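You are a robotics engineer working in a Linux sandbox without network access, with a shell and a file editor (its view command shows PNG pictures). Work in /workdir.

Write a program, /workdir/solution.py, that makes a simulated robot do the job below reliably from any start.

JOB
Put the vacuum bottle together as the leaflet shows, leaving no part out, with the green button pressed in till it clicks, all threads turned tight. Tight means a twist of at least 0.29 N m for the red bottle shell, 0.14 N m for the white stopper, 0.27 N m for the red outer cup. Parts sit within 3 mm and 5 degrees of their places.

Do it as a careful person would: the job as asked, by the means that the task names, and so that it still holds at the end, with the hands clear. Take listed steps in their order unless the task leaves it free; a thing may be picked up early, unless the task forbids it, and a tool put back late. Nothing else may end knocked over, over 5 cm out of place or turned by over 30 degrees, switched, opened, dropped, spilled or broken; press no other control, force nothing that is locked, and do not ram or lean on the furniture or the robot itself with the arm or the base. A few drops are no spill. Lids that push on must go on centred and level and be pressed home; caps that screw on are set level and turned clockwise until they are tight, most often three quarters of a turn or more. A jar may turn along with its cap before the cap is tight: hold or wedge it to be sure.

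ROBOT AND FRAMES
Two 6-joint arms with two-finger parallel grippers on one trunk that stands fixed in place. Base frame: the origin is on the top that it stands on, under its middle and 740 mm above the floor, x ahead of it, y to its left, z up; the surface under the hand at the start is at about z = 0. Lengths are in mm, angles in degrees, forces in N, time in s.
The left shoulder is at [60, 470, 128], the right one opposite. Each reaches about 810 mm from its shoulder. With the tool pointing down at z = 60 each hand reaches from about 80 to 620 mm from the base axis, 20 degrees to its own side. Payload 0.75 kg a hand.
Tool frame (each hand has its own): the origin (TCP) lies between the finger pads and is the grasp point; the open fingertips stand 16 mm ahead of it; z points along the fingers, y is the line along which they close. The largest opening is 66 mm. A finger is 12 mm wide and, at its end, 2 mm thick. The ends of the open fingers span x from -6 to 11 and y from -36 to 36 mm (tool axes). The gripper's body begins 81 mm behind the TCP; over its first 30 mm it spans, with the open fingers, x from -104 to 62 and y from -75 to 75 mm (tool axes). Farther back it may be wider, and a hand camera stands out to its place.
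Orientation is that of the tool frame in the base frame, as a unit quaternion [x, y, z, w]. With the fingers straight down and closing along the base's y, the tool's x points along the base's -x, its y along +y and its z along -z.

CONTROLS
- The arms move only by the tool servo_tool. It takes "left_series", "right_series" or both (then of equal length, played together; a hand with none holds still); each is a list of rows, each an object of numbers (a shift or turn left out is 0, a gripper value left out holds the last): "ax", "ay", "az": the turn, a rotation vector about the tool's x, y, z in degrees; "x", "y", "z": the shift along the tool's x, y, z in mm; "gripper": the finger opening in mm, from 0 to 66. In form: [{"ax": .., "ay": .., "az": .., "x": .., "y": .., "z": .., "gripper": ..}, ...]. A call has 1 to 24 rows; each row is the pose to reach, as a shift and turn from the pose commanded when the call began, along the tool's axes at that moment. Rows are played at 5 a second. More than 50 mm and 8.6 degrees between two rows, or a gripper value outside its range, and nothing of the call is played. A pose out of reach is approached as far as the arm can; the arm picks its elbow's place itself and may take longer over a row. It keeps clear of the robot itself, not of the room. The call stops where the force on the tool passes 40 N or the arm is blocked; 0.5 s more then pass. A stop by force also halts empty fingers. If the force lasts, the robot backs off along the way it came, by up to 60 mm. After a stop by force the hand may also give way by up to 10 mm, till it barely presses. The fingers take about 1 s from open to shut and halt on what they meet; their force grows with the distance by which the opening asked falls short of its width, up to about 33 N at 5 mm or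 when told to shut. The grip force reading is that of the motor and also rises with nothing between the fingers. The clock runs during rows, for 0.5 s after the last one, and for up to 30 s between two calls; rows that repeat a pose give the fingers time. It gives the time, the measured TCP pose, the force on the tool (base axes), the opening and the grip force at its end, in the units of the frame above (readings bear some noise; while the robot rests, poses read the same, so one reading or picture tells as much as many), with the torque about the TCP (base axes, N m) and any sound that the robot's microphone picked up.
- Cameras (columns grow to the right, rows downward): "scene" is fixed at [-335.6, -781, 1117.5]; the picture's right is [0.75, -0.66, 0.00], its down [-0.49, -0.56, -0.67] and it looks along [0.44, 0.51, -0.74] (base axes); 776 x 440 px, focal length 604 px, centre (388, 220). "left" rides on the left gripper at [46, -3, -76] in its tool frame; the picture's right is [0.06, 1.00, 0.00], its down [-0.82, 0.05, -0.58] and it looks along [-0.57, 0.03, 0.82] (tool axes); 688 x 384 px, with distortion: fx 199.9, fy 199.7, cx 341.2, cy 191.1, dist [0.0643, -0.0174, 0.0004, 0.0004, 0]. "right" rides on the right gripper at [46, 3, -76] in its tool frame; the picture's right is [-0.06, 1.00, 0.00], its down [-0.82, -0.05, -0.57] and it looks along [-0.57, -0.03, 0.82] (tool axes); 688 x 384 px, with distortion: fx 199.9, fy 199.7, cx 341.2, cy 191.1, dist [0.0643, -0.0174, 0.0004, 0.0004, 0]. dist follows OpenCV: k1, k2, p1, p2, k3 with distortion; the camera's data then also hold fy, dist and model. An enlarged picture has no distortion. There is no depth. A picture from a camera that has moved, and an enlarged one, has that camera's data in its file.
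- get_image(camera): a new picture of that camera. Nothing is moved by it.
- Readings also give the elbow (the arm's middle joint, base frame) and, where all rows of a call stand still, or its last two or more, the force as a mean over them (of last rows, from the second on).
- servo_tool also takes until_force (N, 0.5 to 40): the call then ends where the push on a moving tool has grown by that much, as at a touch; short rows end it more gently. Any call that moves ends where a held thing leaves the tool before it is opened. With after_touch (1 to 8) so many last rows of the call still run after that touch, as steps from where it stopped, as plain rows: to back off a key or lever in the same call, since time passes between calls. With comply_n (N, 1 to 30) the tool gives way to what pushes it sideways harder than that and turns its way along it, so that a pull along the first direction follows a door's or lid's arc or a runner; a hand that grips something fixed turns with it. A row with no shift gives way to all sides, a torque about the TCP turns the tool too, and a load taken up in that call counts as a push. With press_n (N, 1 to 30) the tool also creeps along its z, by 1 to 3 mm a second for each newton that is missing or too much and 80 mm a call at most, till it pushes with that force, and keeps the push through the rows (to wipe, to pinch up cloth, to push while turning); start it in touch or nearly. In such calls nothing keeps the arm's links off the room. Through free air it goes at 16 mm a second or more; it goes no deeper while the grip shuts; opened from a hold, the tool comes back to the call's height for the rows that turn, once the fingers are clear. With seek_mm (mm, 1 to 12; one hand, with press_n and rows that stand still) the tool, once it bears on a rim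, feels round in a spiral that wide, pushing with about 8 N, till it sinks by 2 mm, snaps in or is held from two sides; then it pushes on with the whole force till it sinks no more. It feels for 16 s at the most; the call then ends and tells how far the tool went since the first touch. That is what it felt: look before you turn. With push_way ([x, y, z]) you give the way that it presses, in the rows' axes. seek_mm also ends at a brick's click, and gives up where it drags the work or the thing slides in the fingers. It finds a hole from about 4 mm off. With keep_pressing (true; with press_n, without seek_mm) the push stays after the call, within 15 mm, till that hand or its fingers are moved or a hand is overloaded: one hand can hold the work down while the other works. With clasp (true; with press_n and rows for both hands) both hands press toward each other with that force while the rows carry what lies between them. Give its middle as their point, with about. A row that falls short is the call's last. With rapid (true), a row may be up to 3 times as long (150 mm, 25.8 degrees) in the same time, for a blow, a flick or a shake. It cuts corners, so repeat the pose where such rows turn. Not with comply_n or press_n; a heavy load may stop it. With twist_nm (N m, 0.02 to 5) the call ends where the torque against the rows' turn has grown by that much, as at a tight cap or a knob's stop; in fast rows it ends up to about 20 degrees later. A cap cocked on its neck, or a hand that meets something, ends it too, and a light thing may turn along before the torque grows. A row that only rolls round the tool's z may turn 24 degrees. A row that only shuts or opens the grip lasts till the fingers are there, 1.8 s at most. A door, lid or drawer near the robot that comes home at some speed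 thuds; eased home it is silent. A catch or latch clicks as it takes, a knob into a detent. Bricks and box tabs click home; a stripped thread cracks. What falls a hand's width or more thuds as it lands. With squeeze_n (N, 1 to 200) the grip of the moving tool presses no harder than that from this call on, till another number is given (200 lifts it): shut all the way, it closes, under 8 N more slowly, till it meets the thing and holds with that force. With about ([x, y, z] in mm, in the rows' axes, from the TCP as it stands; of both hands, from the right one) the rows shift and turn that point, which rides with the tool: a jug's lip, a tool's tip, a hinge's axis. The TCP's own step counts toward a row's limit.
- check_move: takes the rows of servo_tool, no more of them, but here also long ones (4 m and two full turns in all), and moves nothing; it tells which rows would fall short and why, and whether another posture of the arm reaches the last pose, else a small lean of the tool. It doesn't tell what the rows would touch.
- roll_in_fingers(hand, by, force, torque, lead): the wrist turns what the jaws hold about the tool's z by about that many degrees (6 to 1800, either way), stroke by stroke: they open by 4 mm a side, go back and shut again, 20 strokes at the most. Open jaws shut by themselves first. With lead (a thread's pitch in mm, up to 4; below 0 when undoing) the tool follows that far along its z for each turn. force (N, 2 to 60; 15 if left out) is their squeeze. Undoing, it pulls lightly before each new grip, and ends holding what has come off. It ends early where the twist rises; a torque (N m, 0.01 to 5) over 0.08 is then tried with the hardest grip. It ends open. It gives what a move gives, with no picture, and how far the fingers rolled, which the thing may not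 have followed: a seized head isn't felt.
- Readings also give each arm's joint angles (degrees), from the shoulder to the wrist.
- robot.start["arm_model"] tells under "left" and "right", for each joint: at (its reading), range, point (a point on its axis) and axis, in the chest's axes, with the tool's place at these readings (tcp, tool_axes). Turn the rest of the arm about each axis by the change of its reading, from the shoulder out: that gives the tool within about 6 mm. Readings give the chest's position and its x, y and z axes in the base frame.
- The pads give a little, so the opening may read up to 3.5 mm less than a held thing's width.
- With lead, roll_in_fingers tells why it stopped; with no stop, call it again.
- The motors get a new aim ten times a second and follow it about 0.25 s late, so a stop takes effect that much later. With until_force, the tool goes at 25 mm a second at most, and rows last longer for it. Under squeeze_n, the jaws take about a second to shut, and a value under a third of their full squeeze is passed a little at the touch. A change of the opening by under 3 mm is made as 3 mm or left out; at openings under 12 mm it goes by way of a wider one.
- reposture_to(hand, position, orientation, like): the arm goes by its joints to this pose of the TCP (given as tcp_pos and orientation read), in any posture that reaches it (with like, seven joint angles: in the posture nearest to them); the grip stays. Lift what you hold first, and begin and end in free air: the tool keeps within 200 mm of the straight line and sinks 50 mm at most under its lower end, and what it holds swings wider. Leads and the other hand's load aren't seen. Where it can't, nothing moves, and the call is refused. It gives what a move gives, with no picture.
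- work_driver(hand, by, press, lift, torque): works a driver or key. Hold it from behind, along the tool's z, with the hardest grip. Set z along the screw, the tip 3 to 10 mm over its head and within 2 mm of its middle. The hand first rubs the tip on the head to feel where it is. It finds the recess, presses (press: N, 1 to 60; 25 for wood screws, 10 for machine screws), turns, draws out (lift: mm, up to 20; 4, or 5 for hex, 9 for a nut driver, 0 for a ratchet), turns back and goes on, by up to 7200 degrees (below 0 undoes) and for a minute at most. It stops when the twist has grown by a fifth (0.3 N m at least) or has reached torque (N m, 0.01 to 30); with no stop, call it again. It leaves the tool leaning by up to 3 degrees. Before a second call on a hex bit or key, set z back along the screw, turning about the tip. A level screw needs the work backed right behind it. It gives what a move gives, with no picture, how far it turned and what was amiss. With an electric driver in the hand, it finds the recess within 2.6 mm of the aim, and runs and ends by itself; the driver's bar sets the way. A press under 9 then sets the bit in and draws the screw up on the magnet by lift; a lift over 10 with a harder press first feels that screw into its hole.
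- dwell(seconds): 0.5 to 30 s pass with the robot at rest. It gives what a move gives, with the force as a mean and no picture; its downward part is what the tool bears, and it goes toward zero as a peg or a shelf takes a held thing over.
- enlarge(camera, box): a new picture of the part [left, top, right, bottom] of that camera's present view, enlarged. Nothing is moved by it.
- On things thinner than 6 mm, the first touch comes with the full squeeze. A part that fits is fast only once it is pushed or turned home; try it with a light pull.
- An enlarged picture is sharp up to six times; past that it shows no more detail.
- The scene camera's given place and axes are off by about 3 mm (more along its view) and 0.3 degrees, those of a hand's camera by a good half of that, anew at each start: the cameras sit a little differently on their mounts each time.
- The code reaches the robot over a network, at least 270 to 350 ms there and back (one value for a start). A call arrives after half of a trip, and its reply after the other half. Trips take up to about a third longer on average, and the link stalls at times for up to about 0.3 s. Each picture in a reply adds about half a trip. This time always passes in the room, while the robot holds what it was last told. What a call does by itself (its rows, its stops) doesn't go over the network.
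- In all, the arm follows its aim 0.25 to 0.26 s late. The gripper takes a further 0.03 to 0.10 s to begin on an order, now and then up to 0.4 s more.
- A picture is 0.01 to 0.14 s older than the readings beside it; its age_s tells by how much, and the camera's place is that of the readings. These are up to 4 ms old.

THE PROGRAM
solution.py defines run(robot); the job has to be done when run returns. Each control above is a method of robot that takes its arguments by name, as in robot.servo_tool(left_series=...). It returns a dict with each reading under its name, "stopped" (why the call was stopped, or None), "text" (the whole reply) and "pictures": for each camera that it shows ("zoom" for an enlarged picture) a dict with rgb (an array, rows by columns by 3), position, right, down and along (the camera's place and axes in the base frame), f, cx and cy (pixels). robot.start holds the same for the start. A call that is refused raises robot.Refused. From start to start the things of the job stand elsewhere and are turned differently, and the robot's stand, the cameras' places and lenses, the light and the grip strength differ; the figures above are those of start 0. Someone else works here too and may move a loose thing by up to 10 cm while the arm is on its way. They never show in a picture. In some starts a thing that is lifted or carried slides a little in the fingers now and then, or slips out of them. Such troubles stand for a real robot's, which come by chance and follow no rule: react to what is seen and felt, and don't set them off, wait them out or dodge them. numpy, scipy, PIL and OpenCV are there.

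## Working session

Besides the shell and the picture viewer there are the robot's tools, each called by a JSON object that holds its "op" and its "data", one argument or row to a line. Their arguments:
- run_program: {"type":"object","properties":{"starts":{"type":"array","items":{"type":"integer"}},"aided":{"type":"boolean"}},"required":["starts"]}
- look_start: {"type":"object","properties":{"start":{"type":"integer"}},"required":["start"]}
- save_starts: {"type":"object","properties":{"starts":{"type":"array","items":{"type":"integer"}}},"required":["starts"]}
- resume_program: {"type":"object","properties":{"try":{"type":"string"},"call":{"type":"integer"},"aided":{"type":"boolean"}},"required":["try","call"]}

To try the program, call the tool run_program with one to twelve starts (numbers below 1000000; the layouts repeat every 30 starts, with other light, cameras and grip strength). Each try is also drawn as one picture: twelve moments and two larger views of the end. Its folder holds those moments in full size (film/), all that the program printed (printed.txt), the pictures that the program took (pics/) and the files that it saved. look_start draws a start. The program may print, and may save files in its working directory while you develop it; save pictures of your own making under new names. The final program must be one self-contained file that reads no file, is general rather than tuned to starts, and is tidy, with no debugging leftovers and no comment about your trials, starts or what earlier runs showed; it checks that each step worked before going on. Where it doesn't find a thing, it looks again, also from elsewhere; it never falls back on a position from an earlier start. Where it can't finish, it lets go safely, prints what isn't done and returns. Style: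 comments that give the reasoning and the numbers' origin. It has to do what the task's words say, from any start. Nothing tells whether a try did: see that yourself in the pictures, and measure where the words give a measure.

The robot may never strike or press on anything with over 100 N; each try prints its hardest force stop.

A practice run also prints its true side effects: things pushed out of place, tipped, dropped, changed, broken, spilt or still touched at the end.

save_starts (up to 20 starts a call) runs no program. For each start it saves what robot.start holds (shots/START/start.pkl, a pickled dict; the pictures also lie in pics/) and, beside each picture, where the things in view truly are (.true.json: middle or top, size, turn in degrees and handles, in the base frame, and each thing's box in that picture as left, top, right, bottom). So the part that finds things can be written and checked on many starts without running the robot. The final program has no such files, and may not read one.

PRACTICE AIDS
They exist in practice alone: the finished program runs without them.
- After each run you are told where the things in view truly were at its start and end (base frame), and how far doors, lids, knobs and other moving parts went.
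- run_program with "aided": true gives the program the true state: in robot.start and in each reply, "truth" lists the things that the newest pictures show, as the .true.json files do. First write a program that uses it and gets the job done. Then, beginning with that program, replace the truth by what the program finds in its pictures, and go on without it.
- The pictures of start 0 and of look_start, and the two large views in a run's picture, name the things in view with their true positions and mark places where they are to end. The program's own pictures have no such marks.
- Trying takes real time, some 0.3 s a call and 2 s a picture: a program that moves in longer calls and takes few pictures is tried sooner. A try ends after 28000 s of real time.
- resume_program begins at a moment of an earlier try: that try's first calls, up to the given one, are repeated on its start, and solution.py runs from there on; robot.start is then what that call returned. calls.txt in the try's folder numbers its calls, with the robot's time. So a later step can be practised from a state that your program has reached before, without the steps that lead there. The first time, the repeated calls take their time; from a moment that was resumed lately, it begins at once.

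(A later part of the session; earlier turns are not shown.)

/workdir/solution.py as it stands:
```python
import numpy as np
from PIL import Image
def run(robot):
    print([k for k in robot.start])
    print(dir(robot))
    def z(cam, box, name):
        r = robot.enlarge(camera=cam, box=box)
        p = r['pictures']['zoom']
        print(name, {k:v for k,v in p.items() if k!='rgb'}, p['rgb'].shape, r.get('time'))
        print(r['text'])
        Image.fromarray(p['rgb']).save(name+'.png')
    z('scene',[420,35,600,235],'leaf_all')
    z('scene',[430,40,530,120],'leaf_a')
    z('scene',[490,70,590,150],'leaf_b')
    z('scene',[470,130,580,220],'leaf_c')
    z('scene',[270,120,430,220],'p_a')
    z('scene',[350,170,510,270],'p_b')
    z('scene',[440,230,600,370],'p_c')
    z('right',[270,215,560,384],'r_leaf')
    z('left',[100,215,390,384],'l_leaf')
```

View /tmp/z.png

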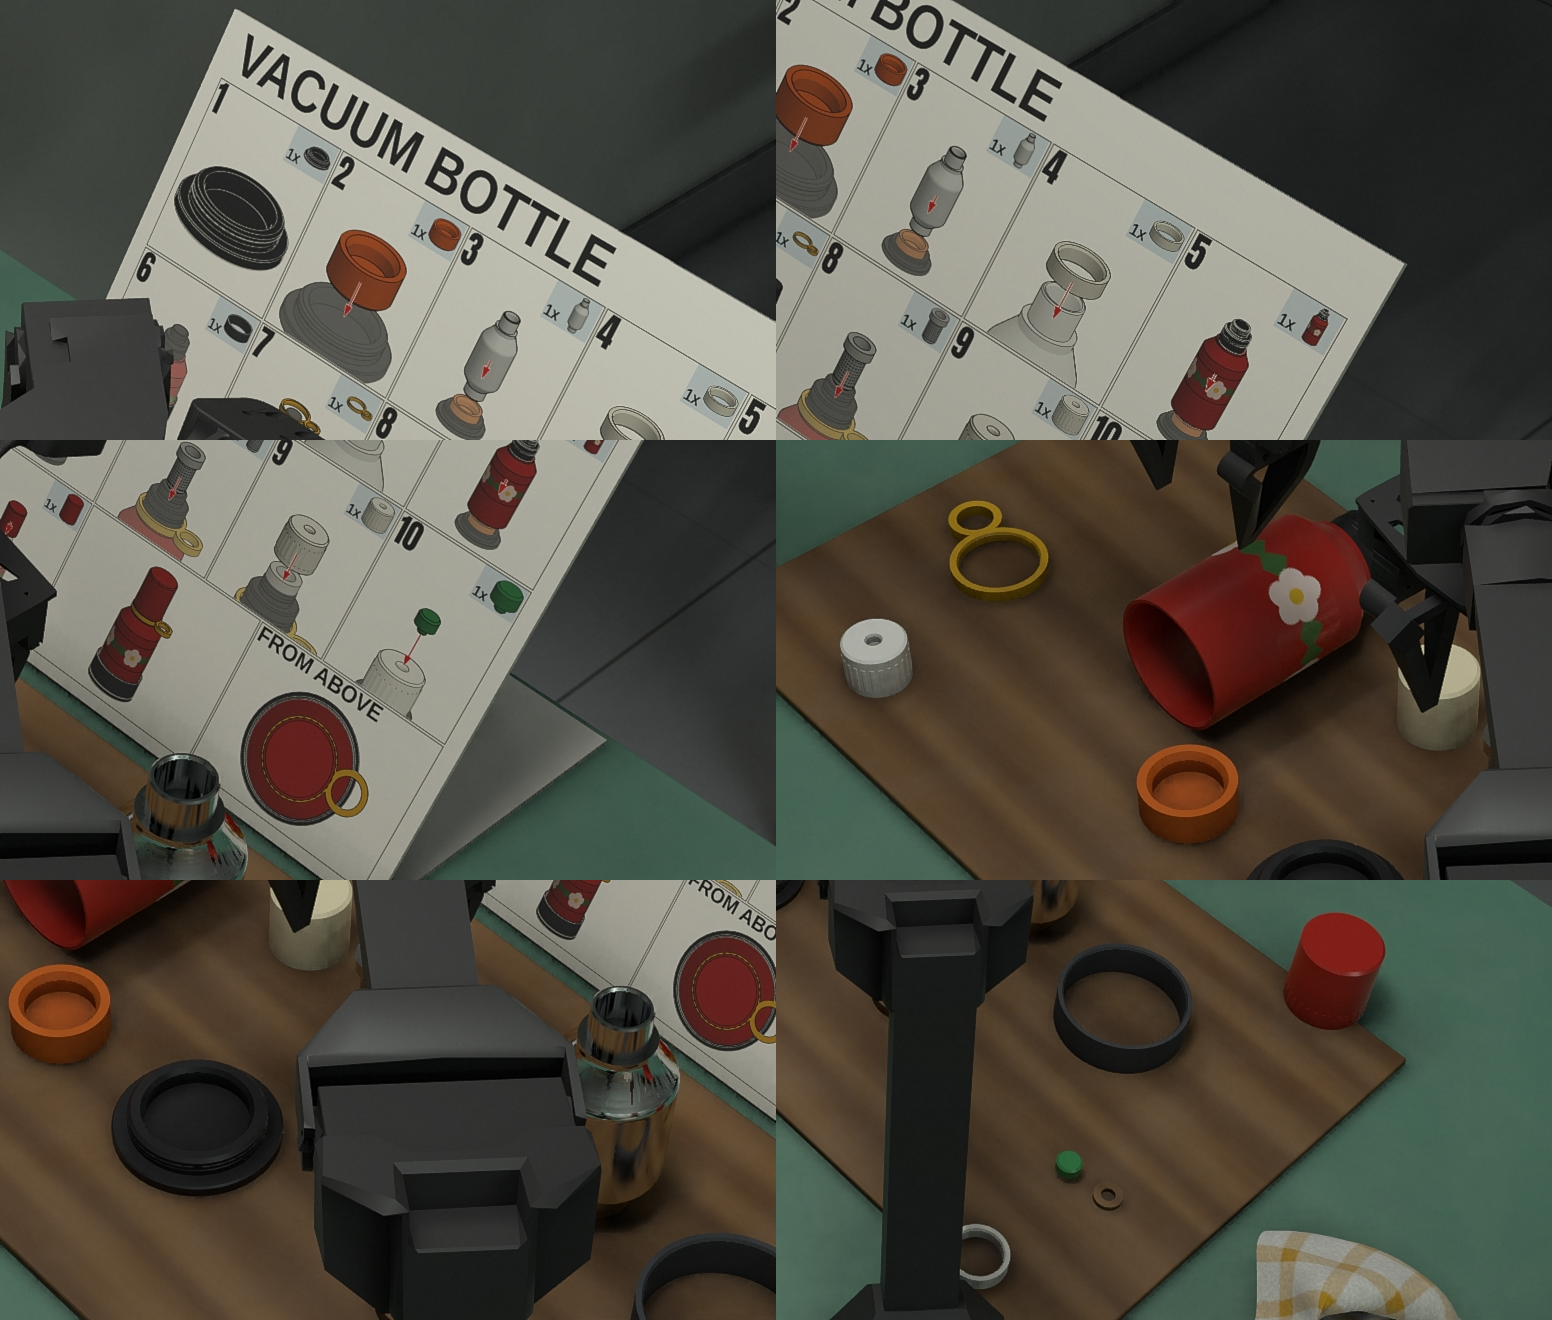

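View /tmp/m0.png

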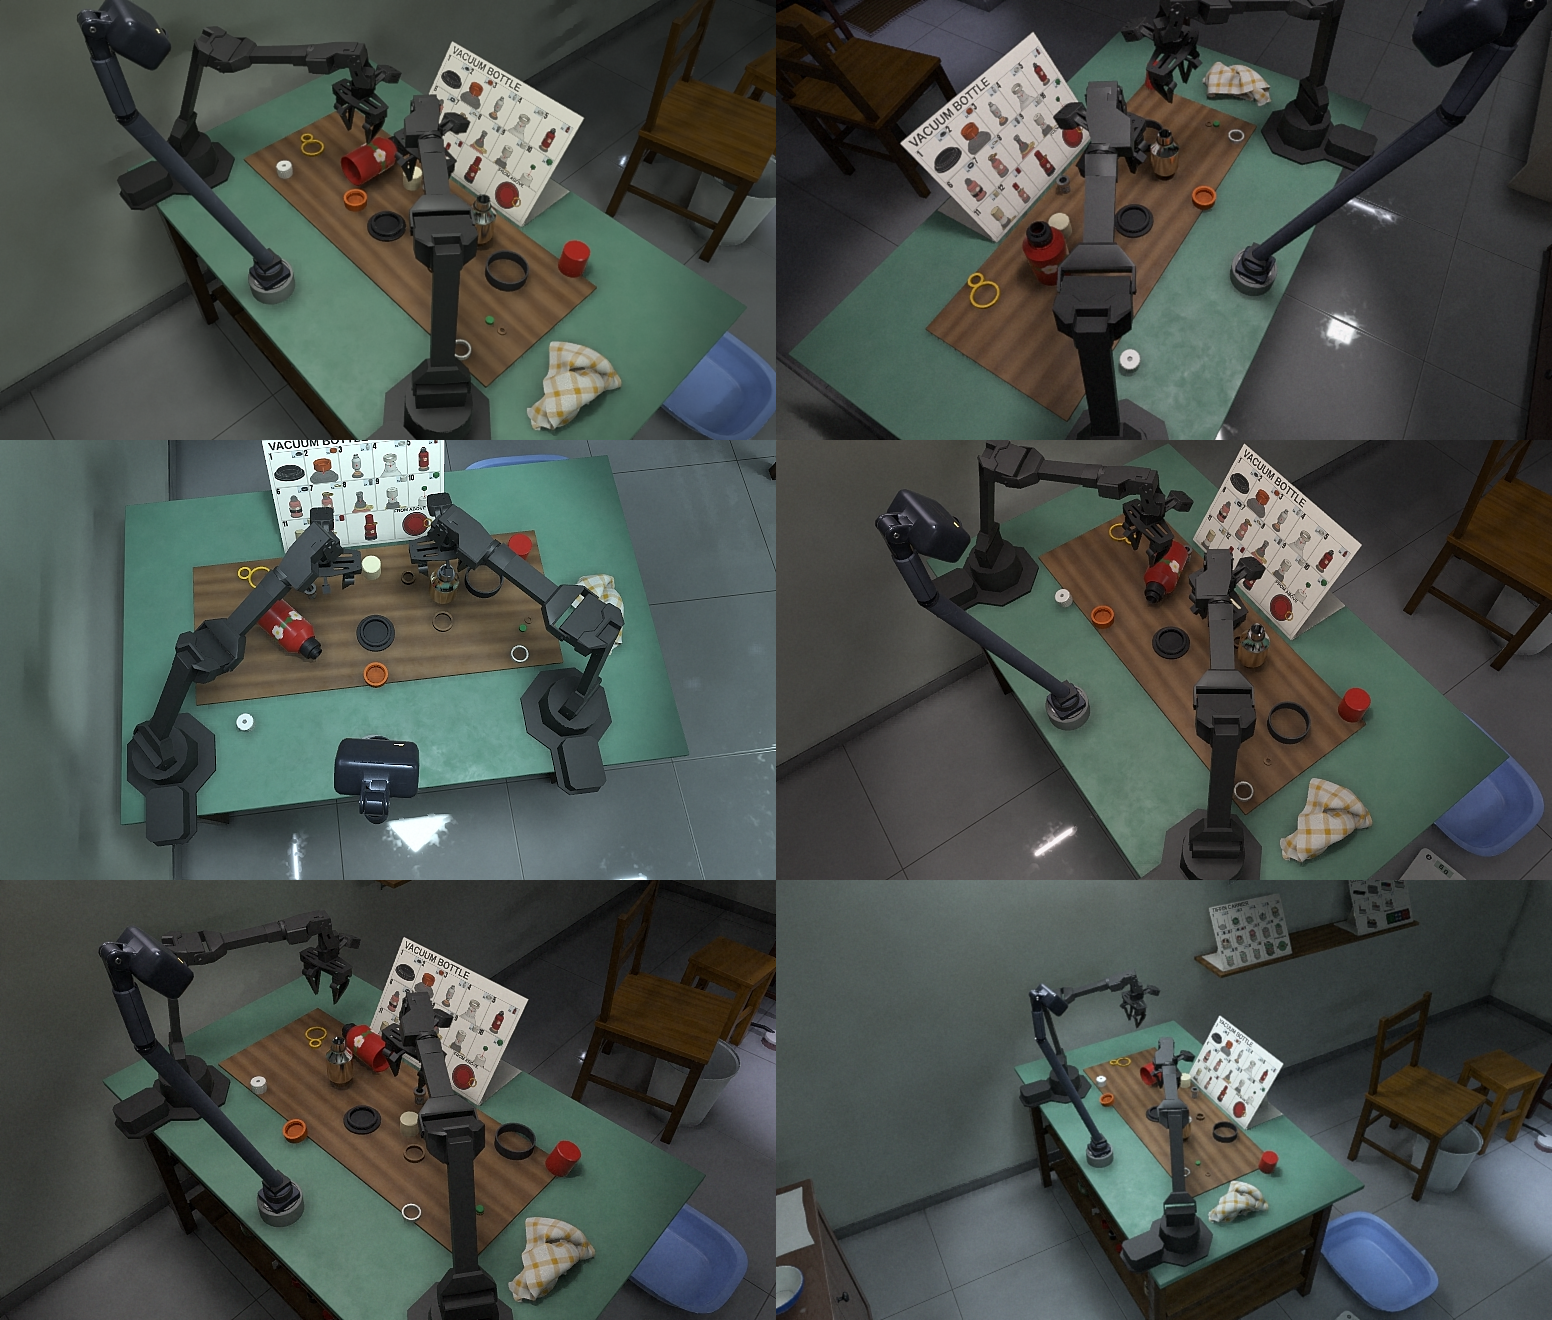

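View /tmp/m1.png

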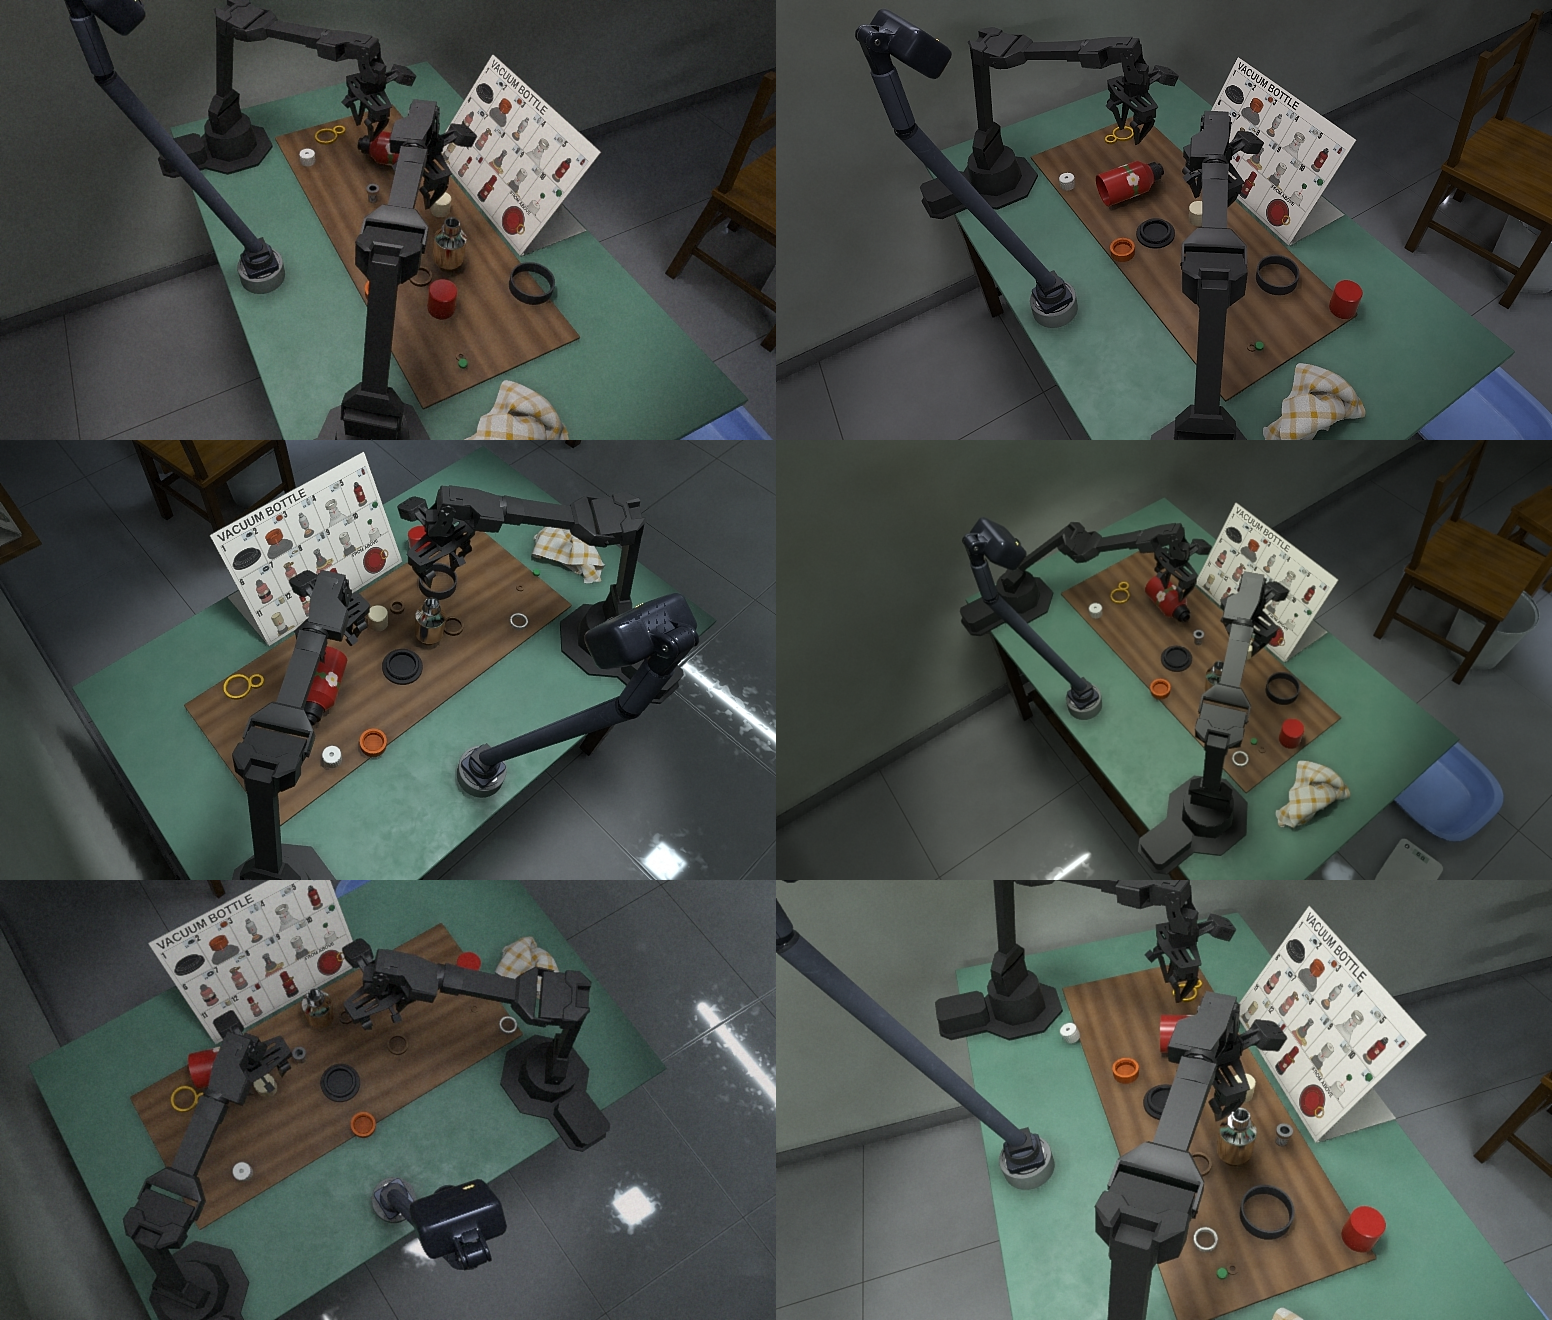

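View /tmp/m2.png

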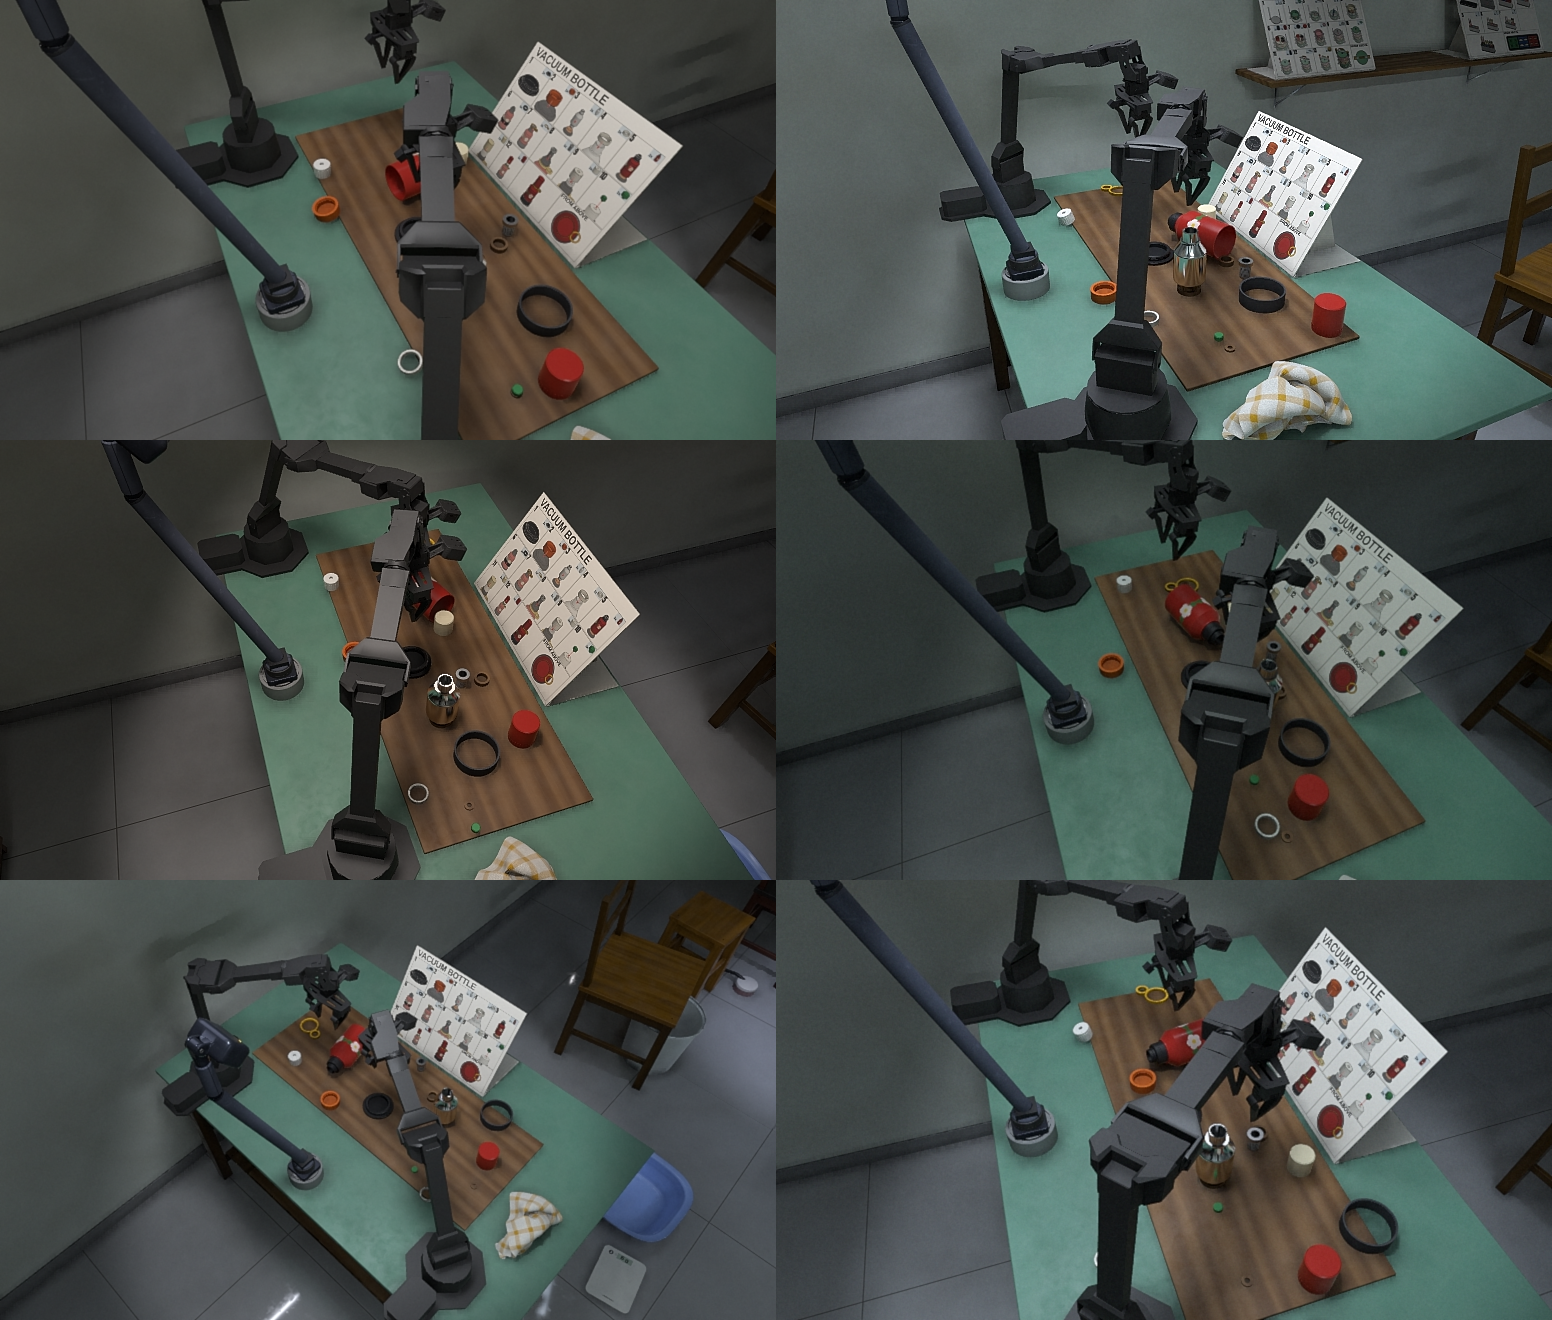

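```bash
cd /workdir; python3 - <<'EOF'
import pickle,numpy as np
np.set_printoptions(precision=2,suppress=True,linewidth=200)
for s in range(30):
    d=pickle.load(open(f'shots/{s}/start.pkl','rb'))
    p=d['pictures']['scene'];l=d['pictures']['left']
    print(s,p['position'].round(),p['along'],p['f'],p['rgb'].shape[:2],p.get('dist'),'|',l['f'],l['rgb'].shape[:2],d['left_tcp_pos'],d['right_tcp_pos'],d['arm_model']['left']['point'][1],d['chest position'])
EOF
```

```text
0 [-336. -781. 1118.] [ 0.44  0.51 -0.74] 604.4 (440, 776) None | 199.9 (384, 688) [340.4, 91.3, 216.2] [325.3, -133.7, 217.3] [60.0, 470.0, 0.0] [-0.1, 0.1, 128.0]
1 [-70. 524. 960.] [ 0.28 -0.48 -0.83] 471.6 (440, 776) None | 199.9 (384, 688) [276.9, 83.1, 271.3] [302.8, -181.9, 275.3] [60.0, 470.0, 0.0] [0.2, 0.0, 128.0]
2 [-215.  -12. 1419.] [ 0.3  -0.04 -0.95] 604.4 (440, 776) None | 199.9 (384, 688) [348.6, 56.6, 237.3] [365.0, -202.0, 218.0] [60.0, 470.0, 0.0] [0.1, -0.1, 128.1]
3 [-192. -654. 1295.] [ 0.3   0.42 -0.86] 604.4 (440, 776) None | 199.9 (384, 688) [326.4, 133.9, 217.5] [333.6, -109.0, 217.2] [60.0, 470.0, 0.0] [-0.2, -0.1, 128.0]
4 [-401. -726. 1131.] [ 0.51  0.5  -0.7 ] 604.4 (440, 776) None | 199.9 (384, 688) [426.8, 305.4, 217.5] [344.6, -66.1, 216.6] [60.0, 470.0, 0.0] [-0.1, 0.2, 127.9]
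5 [ -623. -1537.  1546.] [ 0.4   0.69 -0.61] 604.4 (440, 776) None | 199.9 (384, 688) [346.7, 374.2, 301.3] [286.7, 2.2, 215.7] [60.0, 470.0, 0.0] [0.0, -0.1, 128.1]
6 [-112. -888. 1084.] [ 0.3   0.63 -0.72] 604.4 (440, 776) None | 199.9 (384, 688) [324.6, 138.9, 217.7] [335.1, -104.9, 217.0] [60.0, 470.0, 0.0] [-0.1, -0.1, 128.1]
7 [-239. -799. 1114.] [ 0.39  0.58 -0.72] 604.4 (440, 776) None | 199.9 (384, 688) [313.8, 162.1, 264.0] [334.9, -107.7, 242.5] [60.0, 470.0, 0.0] [-0.2, 0.0, 128.0]
8 [-238.  445. 1239.] [ 0.4  -0.33 -0.86] 604.4 (440, 776) None | 199.9 (384, 688) [332.9, 115.7, 217.1] [320.1, -147.2, 262.2] [60.0, 470.0, 0.0] [0.1, 0.2, 128.0]
9 [-401. -870. 1488.] [ 0.37  0.47 -0.8 ] 604.4 (440, 776) None | 199.9 (384, 688) [351.4, 28.5, 220.3] [303.7, -288.6, 344.0] [60.0, 470.0, 0.0] [0.1, 0.3, 127.7]
10 [-126.   86. 1412.] [ 0.23 -0.14 -0.96] 604.4 (440, 776) None | 199.9 (384, 688) [334.4, 111.2, 216.9] [310.2, -168.8, 266.1] [60.0, 470.0, 0.0] [0.1, -0.0, 127.9]
11 [  74. -615.  924.] [ 0.2   0.58 -0.79] 537.3 (440, 776) None | 199.9 (384, 688) [373.6, 187.0, 217.2] [332.5, -114.5, 217.1] [60.0, 470.0, 0.0] [0.1, -0.1, 128.0]
12 [ -60. -595.  818.] [ 0.29  0.64 -0.71] 519.9 (440, 776) None | 199.9 (384, 688) [371.2, 329.3, 247.0] [286.4, -15.8, 215.9] [60.0, 470.0, 0.0] [0.0, 0.2, 128.0]
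13 [ -186. -1159.   712.] [ 0.36  0.82 -0.44] 604.4 (440, 776) None | 199.9 (384, 688) [313.5, 164.1, 272.5] [332.3, -114.5, 217.0] [60.0, 470.0, 0.0] [0.1, 0.0, 128.1]
14 [ -25. -877. 1154.] [ 0.19  0.59 -0.79] 604.4 (440, 776) None | 199.9 (384, 688) [338.0, 100.8, 217.0] [272.5, -91.3, 276.4] [60.0, 470.0, 0.0] [0.1, -0.0, 128.1]
15 [ -14. -586.  815.] [ 0.24  0.63 -0.74] 461.1 (440, 776) None | 199.9 (384, 688) [302.1, 184.0, 249.9] [343.3, -72.0, 216.6] [60.0, 470.0, 0.0] [0.1, 0.1, 128.0]
16 [-432. -726. 1554.] [ 0.41  0.39 -0.83] 604.4 (440, 776) None | 199.9 (384, 688) [298.2, 190.4, 278.3] [283.1, -47.9, 268.5] [60.0, 470.0, 0.0] [-0.2, 0.1, 128.0]
17 [  45. -771.  910.] [ 0.2   0.64 -0.74] 552.5 (440, 776) None | 199.9 (384, 688) [334.8, 110.7, 217.2] [361.5, -207.8, 218.4] [60.0, 470.0, 0.0] [0.0, 0.1, 128.0]
18 [  21. -648.  841.] [ 0.23  0.61 -0.76] 436.3 (440, 776) None | 199.9 (384, 688) [371.2, 191.1, 217.8] [322.7, -140.5, 217.8] [60.0, 470.0, 0.0] [-0.0, -0.0, 128.1]
19 [ -82. -743.  914.] [ 0.33  0.57 -0.75] 582.4 (440, 776) None | 199.9 (384, 688) [339.9, 94.0, 216.5] [315.3, -159.6, 278.9] [60.0, 470.0, 0.0] [-0.0, -0.0, 128.1]
20 [-273. -704. 1125.] [ 0.41  0.51 -0.76] 604.4 (440, 776) None | 199.9 (384, 688) [318.1, 272.5, 285.1] [345.3, -62.9, 216.2] [60.0, 470.0, 0.0] [0.1, -0.0, 128.0]
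21 [ -22. -672.  874.] [ 0.29  0.58 -0.76] 534.7 (440, 776) None | 199.9 (384, 688) [328.4, 131.0, 256.3] [312.4, -162.9, 218.5] [60.0, 470.0, 0.0] [0.3, 0.2, 128.1]
22 [  39. -628.  921.] [ 0.21  0.5  -0.84] 445.0 (440, 776) None | 199.9 (384, 688) [326.0, 136.2, 217.5] [307.8, -172.7, 251.4] [60.0, 470.0, 0.0] [0.1, 0.1, 127.8]
23 [  27. -670.  918.] [ 0.18  0.57 -0.8 ] 496.0 (440, 776) None | 199.9 (384, 688) [327.5, 131.8, 217.9] [266.3, -109.6, 274.4] [60.0, 470.0, 0.0] [0.0, -0.2, 127.9]
24 [-139.  547.  867.] [ 0.35 -0.53 -0.77] 460.1 (440, 776) None | 199.9 (384, 688) [335.3, 107.0, 217.4] [331.3, -117.3, 217.3] [60.0, 470.0, 0.0] [0.0, -0.1, 127.9]
25 [-185. -940. 1193.] [ 0.3   0.6  -0.74] 604.4 (440, 776) None | 199.9 (384, 688) [315.5, 161.0, 276.9] [327.1, -129.9, 255.2] [60.0, 470.0, 0.0] [-0.0, -0.0, 128.1]
26 [-186. -837. 1127.] [ 0.31  0.57 -0.76] 604.4 (440, 776) None | 199.9 (384, 688) [322.4, 142.8, 217.7] [319.3, -150.1, 246.3] [60.0, 470.0, 0.0] [0.1, 0.1, 128.0]
27 [-185.  201. 1504.] [ 0.25 -0.13 -0.96] 541.5 (440, 776) None | 199.9 (384, 688) [297.7, 191.9, 254.7] [343.1, -75.7, 240.6] [60.0, 470.0, 0.0] [0.1, -0.1, 127.9]
28 [ 81. 631. 923.] [ 0.17 -0.54 -0.83] 529.5 (440, 776) None | 199.9 (384, 688) [320.6, 148.6, 218.1] [325.6, -133.7, 217.6] [60.0, 470.0, 0.0] [0.1, 0.0, 128.0]
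29 [-196. -603. 1000.] [ 0.47  0.45 -0.76] 557.3 (440, 776) None | 199.9 (384, 688) [302.4, 185.2, 271.7] [358.1, -679.6, 257.0] [60.0, 470.0, 0.0] [0.0, -0.1, 128.0]
```

```bash
mkdir -p /workdir/dev; cd /workdir; cat > dev/base0.py <<'EOF'
import numpy as np, cv2, json, pickle
from PIL import Image
from scipy.spatial.transform import Rotation as Rot
np.set_printoptions(precision=2, suppress=True, linewidth=200)
DOWN = np.array([[-1.,0,0],[0,1,0],[0,0,-1]])
def rz(a): return Rot.from_euler('z',a,degrees=True).as_matrix()
def ry(a): return Rot.from_euler('y',a,degrees=True).as_matrix()
def rx(a): return Rot.from_euler('x',a,degrees=True).as_matrix()
class Bot:
    def __init__(s, robot):
        s.r = robot; s.last = robot.start; s.n=0
        s.cmd = {h: s.pose(h) for h in ('left','right')}
    def pose(s,h):
        return np.array(s.last[h+'_tcp_pos'],float), Rot.from_quat(s.last[h+'_orientation']).as_matrix()
    def rows(s,h,p,R,n,grip=None):
        p0,R0=s.cmd[h]
        d=R0.T@(np.array(p)-p0); w=Rot.from_matrix(R0.T@R).as_rotvec(degrees=True)
        out=[]
        for i in range(1,n+1):
            t=i/n
            r=dict(zip(('x','y','z','ax','ay','az'),map(float,np.r_[d*t,w*t])))
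            if grip is not None: r['gripper']=grip
            out.append(r)
        return out
    def move(s,targets,step=40,astep=8,grip=None,**kw):
        n=1
        for h,(p,R) in targets.items():
            p0,R0=s.cmd[h]
            n=max(n,int(np.ceil(np.linalg.norm(p-p0)/step)),int(np.ceil(np.degrees(Rot.from_matrix(R0.T@R).magnitude())/astep)))
        n=min(n,24)
        args={h+'_series':s.rows(h,p,R,n,grip) for h,(p,R) in targets.items()}
        r=s.r.servo_tool(**args,**kw); s.last=r
        for h,(p,R) in targets.items():
            s.cmd[h]=(np.array(p,float),R)
            pm,Rm=s.pose(h)
            print('move',h,np.array(p),'err',pm-p,Rot.from_matrix(Rm@R.T).as_rotvec(degrees=True),'F',r[h+'_force'],'w',r[h+'_width'],'q',r[h+'_joint angles'],r['stopped'],list(r.get('pictures',{})))
        return r
    def save(s,p,name):
        Image.fromarray(p['rgb']).save(name+'.png')
        pickle.dump(dict(pic=p,last={k:v for k,v in s.last.items() if k!='pictures'}),open(name+'.pkl','wb'))
    def zoom(s,cam,box,name):
        r=s.r.enlarge(camera=cam,box=[int(b) for b in box]); p=r['pictures']['zoom']; s.save(p,name); return p
    def img(s,cam,name):
        r=s.r.get_image(camera=cam); p=r['pictures'][cam]; s.save(p,name); return p
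def proj(p,X):
    d=np.asarray(X,float)-p['position']
    z=d@p['along']
    return np.stack([p['cx']+p['f']*(d@p['right'])/z,p['cy']+p['f']*(d@p['down'])/z],-1)
EOF
cat dev/base0.py > solution.py; cat >> solution.py <<'EOF'
def run(robot):
    b=Bot(robot)
    T={t['name']:t for t in robot.start['truth']}
    r=b.move({'left':(np.array([200,330,300.]),DOWN),'right':(np.array([330,-640,300.]),DOWN)})
    print(r['text'])
    for t in r.get('truth',[]): T[t['name']]=t
    sc=b.img('scene','scene')
    for n,t in T.items():
        if n in('leaflet','bottle work board'): continue
        u,v=proj(sc,t['centre'])
        b.zoom('scene',[u-64,v-36,u+65,v+37],'z_'+n.replace(' ','_'))
    for i,(y,z,x) in enumerate([(130,200,690),(-10,200,690),(130,110,650),(-10,110,650),(130,50,600),(-10,50,600)]):
        u,v=proj(sc,[x,y+T['leaflet']['centre'][1]-60,z])
        b.zoom('scene',[u-64,v-36,u+65,v+37],'leaf%d'%i)
    y=T['leaflet']['centre'][1]
    R=ry(-95)@DOWN
    r=b.move({'right':(np.array([400,y-60,330.]),DOWN)})
    r=b.move({'right':(np.array([480,y-20,330.]),ry(-10)@DOWN)})
    b.img('right','r0')
    r=b.move({'right':(np.array([480,y-20,280.]),ry(-60)@DOWN)})
    b.img('right','r1')
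    b.zoom('right',[170,0,510,190],'r1z')
    r=b.move({'right':(np.array([480,y-20,250.]),ry(-100)@DOWN)})
    b.img('right','r2')
    b.zoom('right',[170,0,510,190],'r2z')
EOF
```

```text
(no output)
```

{"op": "run_program", "data": {
  "starts": [12],
  "aided": true
}}

```text
start 12: the program crashed; ended at 15 s after 15 calls; force stops 0; side effects: none; picture: runs/004_start12/film.png
truly, at the start (base frame, mm): orange cushion middle [157.0, 207.0, 17.0], turned -172.0 degrees; bottle liner middle [318.0, -110.0, 81.0], turned -90.0 degrees; white gasket middle [162.0, -203.0, 10.0], turned -14.0 degrees; grey bumper ring middle [430.0, -217.0, 23.0], turned -4.0 degrees; yellow carrying ring middle [487.0, 375.0, 12.0], turned 78.0 degrees; tea strainer middle [487.0, -15.0, 30.0], turned 163.0 degrees; cream inner cup middle [508.0, 238.0, 30.0], turned -100.0 degrees; red bottle shell middle [402.0, 200.0, 51.0], turned 7.0 degrees; white stopper middle [194.0, 337.0, 23.0], turned -14.0 degrees; green pouring button middle [298.0, -325.0, 15.0], turned -90.0 degrees; red outer cup middle [368.0, -338.0, 41.0], turned 177.0 degrees; bottle foot middle [308.0, 60.0, 18.0], turned -90.0 degrees; bottle work board middle [363.0, 60.0, 10.0], turned -90.0 degrees; leaflet middle [656.0, 60.0, 133.0], turned -90.0 degrees
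truly, at the end (base frame, mm): orange cushion middle [157.0, 207.0, 17.0], turned -172.0 degrees; bottle liner middle [318.0, -110.0, 81.0], turned -90.0 degrees; white gasket middle [162.0, -203.0, 10.0], turned -14.0 degrees; grey bumper ring middle [430.0, -217.0, 23.0], turned -4.0 degrees; yellow carrying ring middle [487.0, 375.0, 12.0], turned 78.0 degrees; tea strainer middle [487.0, -15.0, 30.0], turned 163.0 degrees; cream inner cup middle [508.0, 238.0, 30.0], turned -100.0 degrees; red bottle shell middle [402.0, 200.0, 51.0], turned 7.0 degrees; white stopper middle [194.0, 337.0, 23.0], turned -14.0 degrees; green pouring button middle [298.0, -325.0, 15.0], turned -90.0 degrees; red outer cup middle [368.0, -338.0, 41.0], turned 177.0 degrees; yellow teacloth middle [307.0, -504.0, 26.0], its own corners [[310.0, -473.0, 1.0], [400.0, -546.0, 1.0], [336.0, -447.0, 1.0], [192.0, -516.0, 1.0]], 17% lying open; bottle foot middle [308.0, 60.0, 18.0], turned -90.0 degrees; bottle work board middle [363.0, 60.0, 10.0], turned -90.0 degrees
move left [200. 330. 300.] err [1.4 1.  0.4] [ 0.11 -0.34  0.11] F [2.0, -0.5, 2.3] w 66.0 q [44.8, -28.6, 0.0, 103.1, -0.3, 105.3, 44.9] None []
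move right [ 330. -640.  300.] err [ -4.8  -1.2 -11.2] [ 1.95  0.69 -0.11] F [-2.8, 2.1, -2.4] w 66.0 q [-33.6, -6.2, 0.0, 85.5, 1.2, 102.3, -33.2] None []
time: 4.0
left_tcp_pos: [201.4, 331.0, 300.4]
left_orientation: [-0.001, 1.0, 0.001, 0.003]
left_force: [2.0, -0.5, 2.3]
left_wrist_torque: [-0.02, 0.05, -0.03]
left_width: 66.0
left_finger_force: 0.1
left_joint angles: [44.8, -28.6, 0.0, 103.1, -0.3, 105.3, 44.9]
left_elbow: [-4.9, 534.0, 420.0]
right_tcp_pos: [325.2, -641.2, 288.8]
right_orientation: [0.001, 1.0, 0.017, -0.006]
right_force: [-2.8, 2.1, -2.4]
right_wrist_torque: [-0.02, -0.03, -0.05]
right_width: 66.0
right_finger_force: 0.1
right_joint angles: [-33.6, -6.2, 0.0, 85.5, 1.2, 102.3, -33.2]
right_elbow: [82.0, -484.9, 432.9]
left joints allow a turn about the tool's z of: [220.0, -130.0]
right joints allow a turn about the tool's z of: [200.0, -140.0]
chest position: [0.0, 0.2, 128.0]
chest axes: [[1.0, 0.0, 0.0], [0.0, 1.0, 0.0], [0.0, 0.0, 1.0]]
Traceback (most recent call last):
  File "solution.py", line 59, in run
    b.zoom('scene',[u-64,v-36,u+65,v+37],'z_'+n.replace(' ','_'))
    ~~~~~~^^^^^^^^^^^^^^^^^^^^^^^^^^^^^^^^^^^^^^^^^^^^^^^^^^^^^^^
  File "solution.py", line 42, in zoom
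    r=s.r.enlarge(camera=cam,box=[int(b) for b in box]); p=r['pictures']['zoom']; s.save(p,name); return p
Refused: 459 is not a number from 0 to 440
```

```bash
cd /workdir; python3 - <<'EOF'
s=open('dev/base0.py').read()
s2=s.replace("r=s.r.enlarge(camera=cam,box=[int(b) for b in box])","W,H=(776,440) if cam=='scene' else (688,384)\n        r=s.r.enlarge(camera=cam,box=[int(np.clip(b,0,m)) for b,m in zip(box,(W,H,W,H))])")
open('dev/base0.py','w').write(s2)
t=open('solution.py').read().replace(s,s2).replace("if n in('leaflet','bottle work board')","if n in('leaflet','bottle work board','yellow teacloth')")
open('solution.py','w').write(t)
EOF
cat > dev/mont.py <<'EOF'
import sys
from PIL import Image
def mont(files,out,cols=2,scale=1.0,rot=0):
    ims=[Image.open(f).convert('RGB').rotate(rot) for f in files]
    w=max(i.width for i in ims);h=max(i.height for i in ims)
    W=Image.new('RGB',(w*cols,h*((len(ims)+cols-1)//cols)))
    for i,m in enumerate(ims): W.paste(m,((i%cols)*w,(i//cols)*h))
    if scale!=1: W=W.resize((int(W.width*scale),int(W.height*scale)),Image.LANCZOS)
    W.save(out)
if __name__=='__main__':
    mont(sys.argv[4:],sys.argv[1],int(sys.argv[2]),float(sys.argv[3]))
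EOF
```

```text
(no output)
```

{"op": "run_program", "data": {
  "starts": [12],
  "aided": true
}}

```text
start 12: the program ran to its end; ended at 31 s after 29 calls; force stops 0; side effects: none; picture: runs/005_start12/film.png
truly, at the start (base frame, mm): orange cushion middle [157.0, 207.0, 17.0], turned -172.0 degrees; bottle liner middle [318.0, -110.0, 81.0], turned -90.0 degrees; white gasket middle [162.0, -203.0, 10.0], turned -14.0 degrees; grey bumper ring middle [430.0, -217.0, 23.0], turned -4.0 degrees; yellow carrying ring middle [487.0, 375.0, 12.0], turned 78.0 degrees; tea strainer middle [487.0, -15.0, 30.0], turned 163.0 degrees; cream inner cup middle [508.0, 238.0, 30.0], turned -100.0 degrees; red bottle shell middle [402.0, 200.0, 51.0], turned 7.0 degrees; white stopper middle [194.0, 337.0, 23.0], turned -14.0 degrees; green pouring button middle [298.0, -325.0, 15.0], turned -90.0 degrees; red outer cup middle [368.0, -338.0, 41.0], turned 177.0 degrees; bottle foot middle [308.0, 60.0, 18.0], turned -90.0 degrees; bottle work board middle [363.0, 60.0, 10.0], turned -90.0 degrees; leaflet middle [656.0, 60.0, 133.0], turned -90.0 degrees
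truly, at the end (base frame, mm): orange cushion middle [157.0, 207.0, 17.0], turned -172.0 degrees; bottle liner middle [318.0, -110.0, 81.0], turned -90.0 degrees; grey bumper ring middle [430.0, -217.0, 23.0], turned -4.0 degrees; yellow carrying ring middle [487.0, 375.0, 12.0], turned 78.0 degrees; tea strainer middle [487.0, -15.0, 30.0], turned 163.0 degrees; cream inner cup middle [508.0, 238.0, 30.0], turned -100.0 degrees; red bottle shell middle [402.0, 200.0, 51.0], turned 7.0 degrees; white stopper middle [194.0, 337.0, 23.0], turned -14.0 degrees; green pouring button middle [298.0, -325.0, 15.0], turned -90.0 degrees; red outer cup middle [368.0, -338.0, 41.0], turned 177.0 degrees; bottle foot middle [308.0, 60.0, 18.0], turned -90.0 degrees; bottle work board middle [363.0, 60.0, 10.0], turned -90.0 degrees; leaflet middle [656.0, 60.0, 133.0], turned -90.0 degrees; yellow teacloth middle [307.0, -504.0, 26.0], its own corners [[310.0, -473.0, 1.0], [400.0, -546.0, 1.0], [336.0, -447.0, 1.0], [192.0, -516.0, 1.0]], 17% lying open
move left [200. 330. 300.] err [1.6 0.3 0.2] [ 0.   -0.46  0.23] F [1.9, -0.5, 2.2] w 66.0 q [45.0, -28.6, 0.0, 103.1, -0.4, 105.2, 45.0] None []
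move right [ 330. -640.  300.] err [ -4.6  -0.9 -11.1] [ 1.95  0.69 -0.34] F [-2.8, 1.8, -2.3] w 66.0 q [-33.5, -6.2, 0.0, 85.4, 1.2, 102.5, -33.1] None []
time: 3.9
left_tcp_pos: [201.6, 330.3, 300.2]
left_orientation: [-0.002, 1.0, 0.0, 0.004]
left_force: [1.9, -0.5, 2.2]
left_wrist_torque: [-0.05, 0.01, -0.03]
left_width: 66.0
left_finger_force: 0.1
left_joint angles: [45.0, -28.6, 0.0, 103.1, -0.4, 105.2, 45.0]
left_elbow: [-3.9, 535.0, 420.0]
right_tcp_pos: [325.4, -640.9, 288.9]
right_orientation: [0.003, 1.0, 0.017, -0.006]
right_force: [-2.8, 1.8, -2.3]
right_wrist_torque: [0.0, -0.03, -0.05]
right_width: 66.0
right_finger_force: 0.1
right_joint angles: [-33.5, -6.2, 0.0, 85.4, 1.2, 102.5, -33.1]
right_elbow: [82.0, -484.9, 432.9]
left joints allow a turn about the tool's z of: [220.0, -130.0]
right joints allow a turn about the tool's z of: [200.0, -140.0]
chest position: [0.0, 0.2, 128.0]
chest axes: [[1.0, 0.0, 0.0], [0.0, 1.0, 0.0], [0.0, 0.0, 1.0]]
move right [400.   0. 330.] err [ -17.2 -147.3   -6.5] [0.46 0.34 0.11] F [-2.5, -4.0, -3.3] w 66.0 q [44.8, 33.0, 0.0, 21.1, 0.8, 125.9, 45.1] None []
move right [480.  40. 330.] err [ -93.1 -185.3   -7.3] [ 0.59  9.54 -0.18] F [0.3, -0.7, -0.3] w 66.0 q [44.8, 34.4, 0.0, 18.5, 0.2, 126.3, 45.1] None []
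move right [480.  40. 280.] err [-101.1 -183.7  -11.3] [ 0.17 10.31 -0.3 ] F [2.3, 4.2, 0.5] w 66.0 q [63.0, 1.7, 0.0, 93.7, -48.1, 66.3, 76.3] None []
move right [480.  40. 250.] err [-104.7 -186.    -1.7] [ 1.26  9.51 -0.46] F [1.4, 0.4, 0.3] w 66.0 q [70.5, 7.7, 0.0, 117.0, -101.4, 74.7, 127.4] None []
```

```bash
cd /workdir/runs/005_start12; ls; python3 ../../dev/mont.py /tmp/a.png 2 1 leaf?.png; python3 ../../dev/mont.py /tmp/b.png 3 0.8 z_*.png;  python3 ../../dev/mont.py /tmp/c.png 2 1 scene.png r0.png r1.png r1z.png r2.png r2z.png
```

```text
calls.txt
film
film.png
leaf0.pkl
leaf0.png
leaf1.pkl
leaf1.png
leaf2.pkl
leaf2.png
leaf3.pkl
leaf3.png
leaf4.pkl
leaf4.png
leaf5.pkl
leaf5.png
pics
printed.txt
r0.pkl
r0.png
r1.pkl
r1.png
r1z.pkl
r1z.png
r2.pkl
r2.png
r2z.pkl
r2z.png
scene.pkl
scene.png
solution.py
z_bottle_foot.pkl
z_bottle_foot.png
z_bottle_liner.pkl
z_bottle_liner.png
z_cream_inner_cup.pkl
z_cream_inner_cup.png
z_green_pouring_button.pkl
z_green_pouring_button.png
z_grey_bumper_ring.pkl
z_grey_bumper_ring.png
z_orange_cushion.pkl
z_orange_cushion.png
z_red_bottle_shell.pkl
z_red_bottle_shell.png
z_red_outer_cup.pkl
z_red_outer_cup.png
z_tea_strainer.pkl
z_tea_strainer.png
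z_white_gasket.pkl
z_white_gasket.png
z_white_stopper.pkl
z_white_stopper.png
z_yellow_carrying_ring.pkl
z_yellow_carrying_ring.png
```

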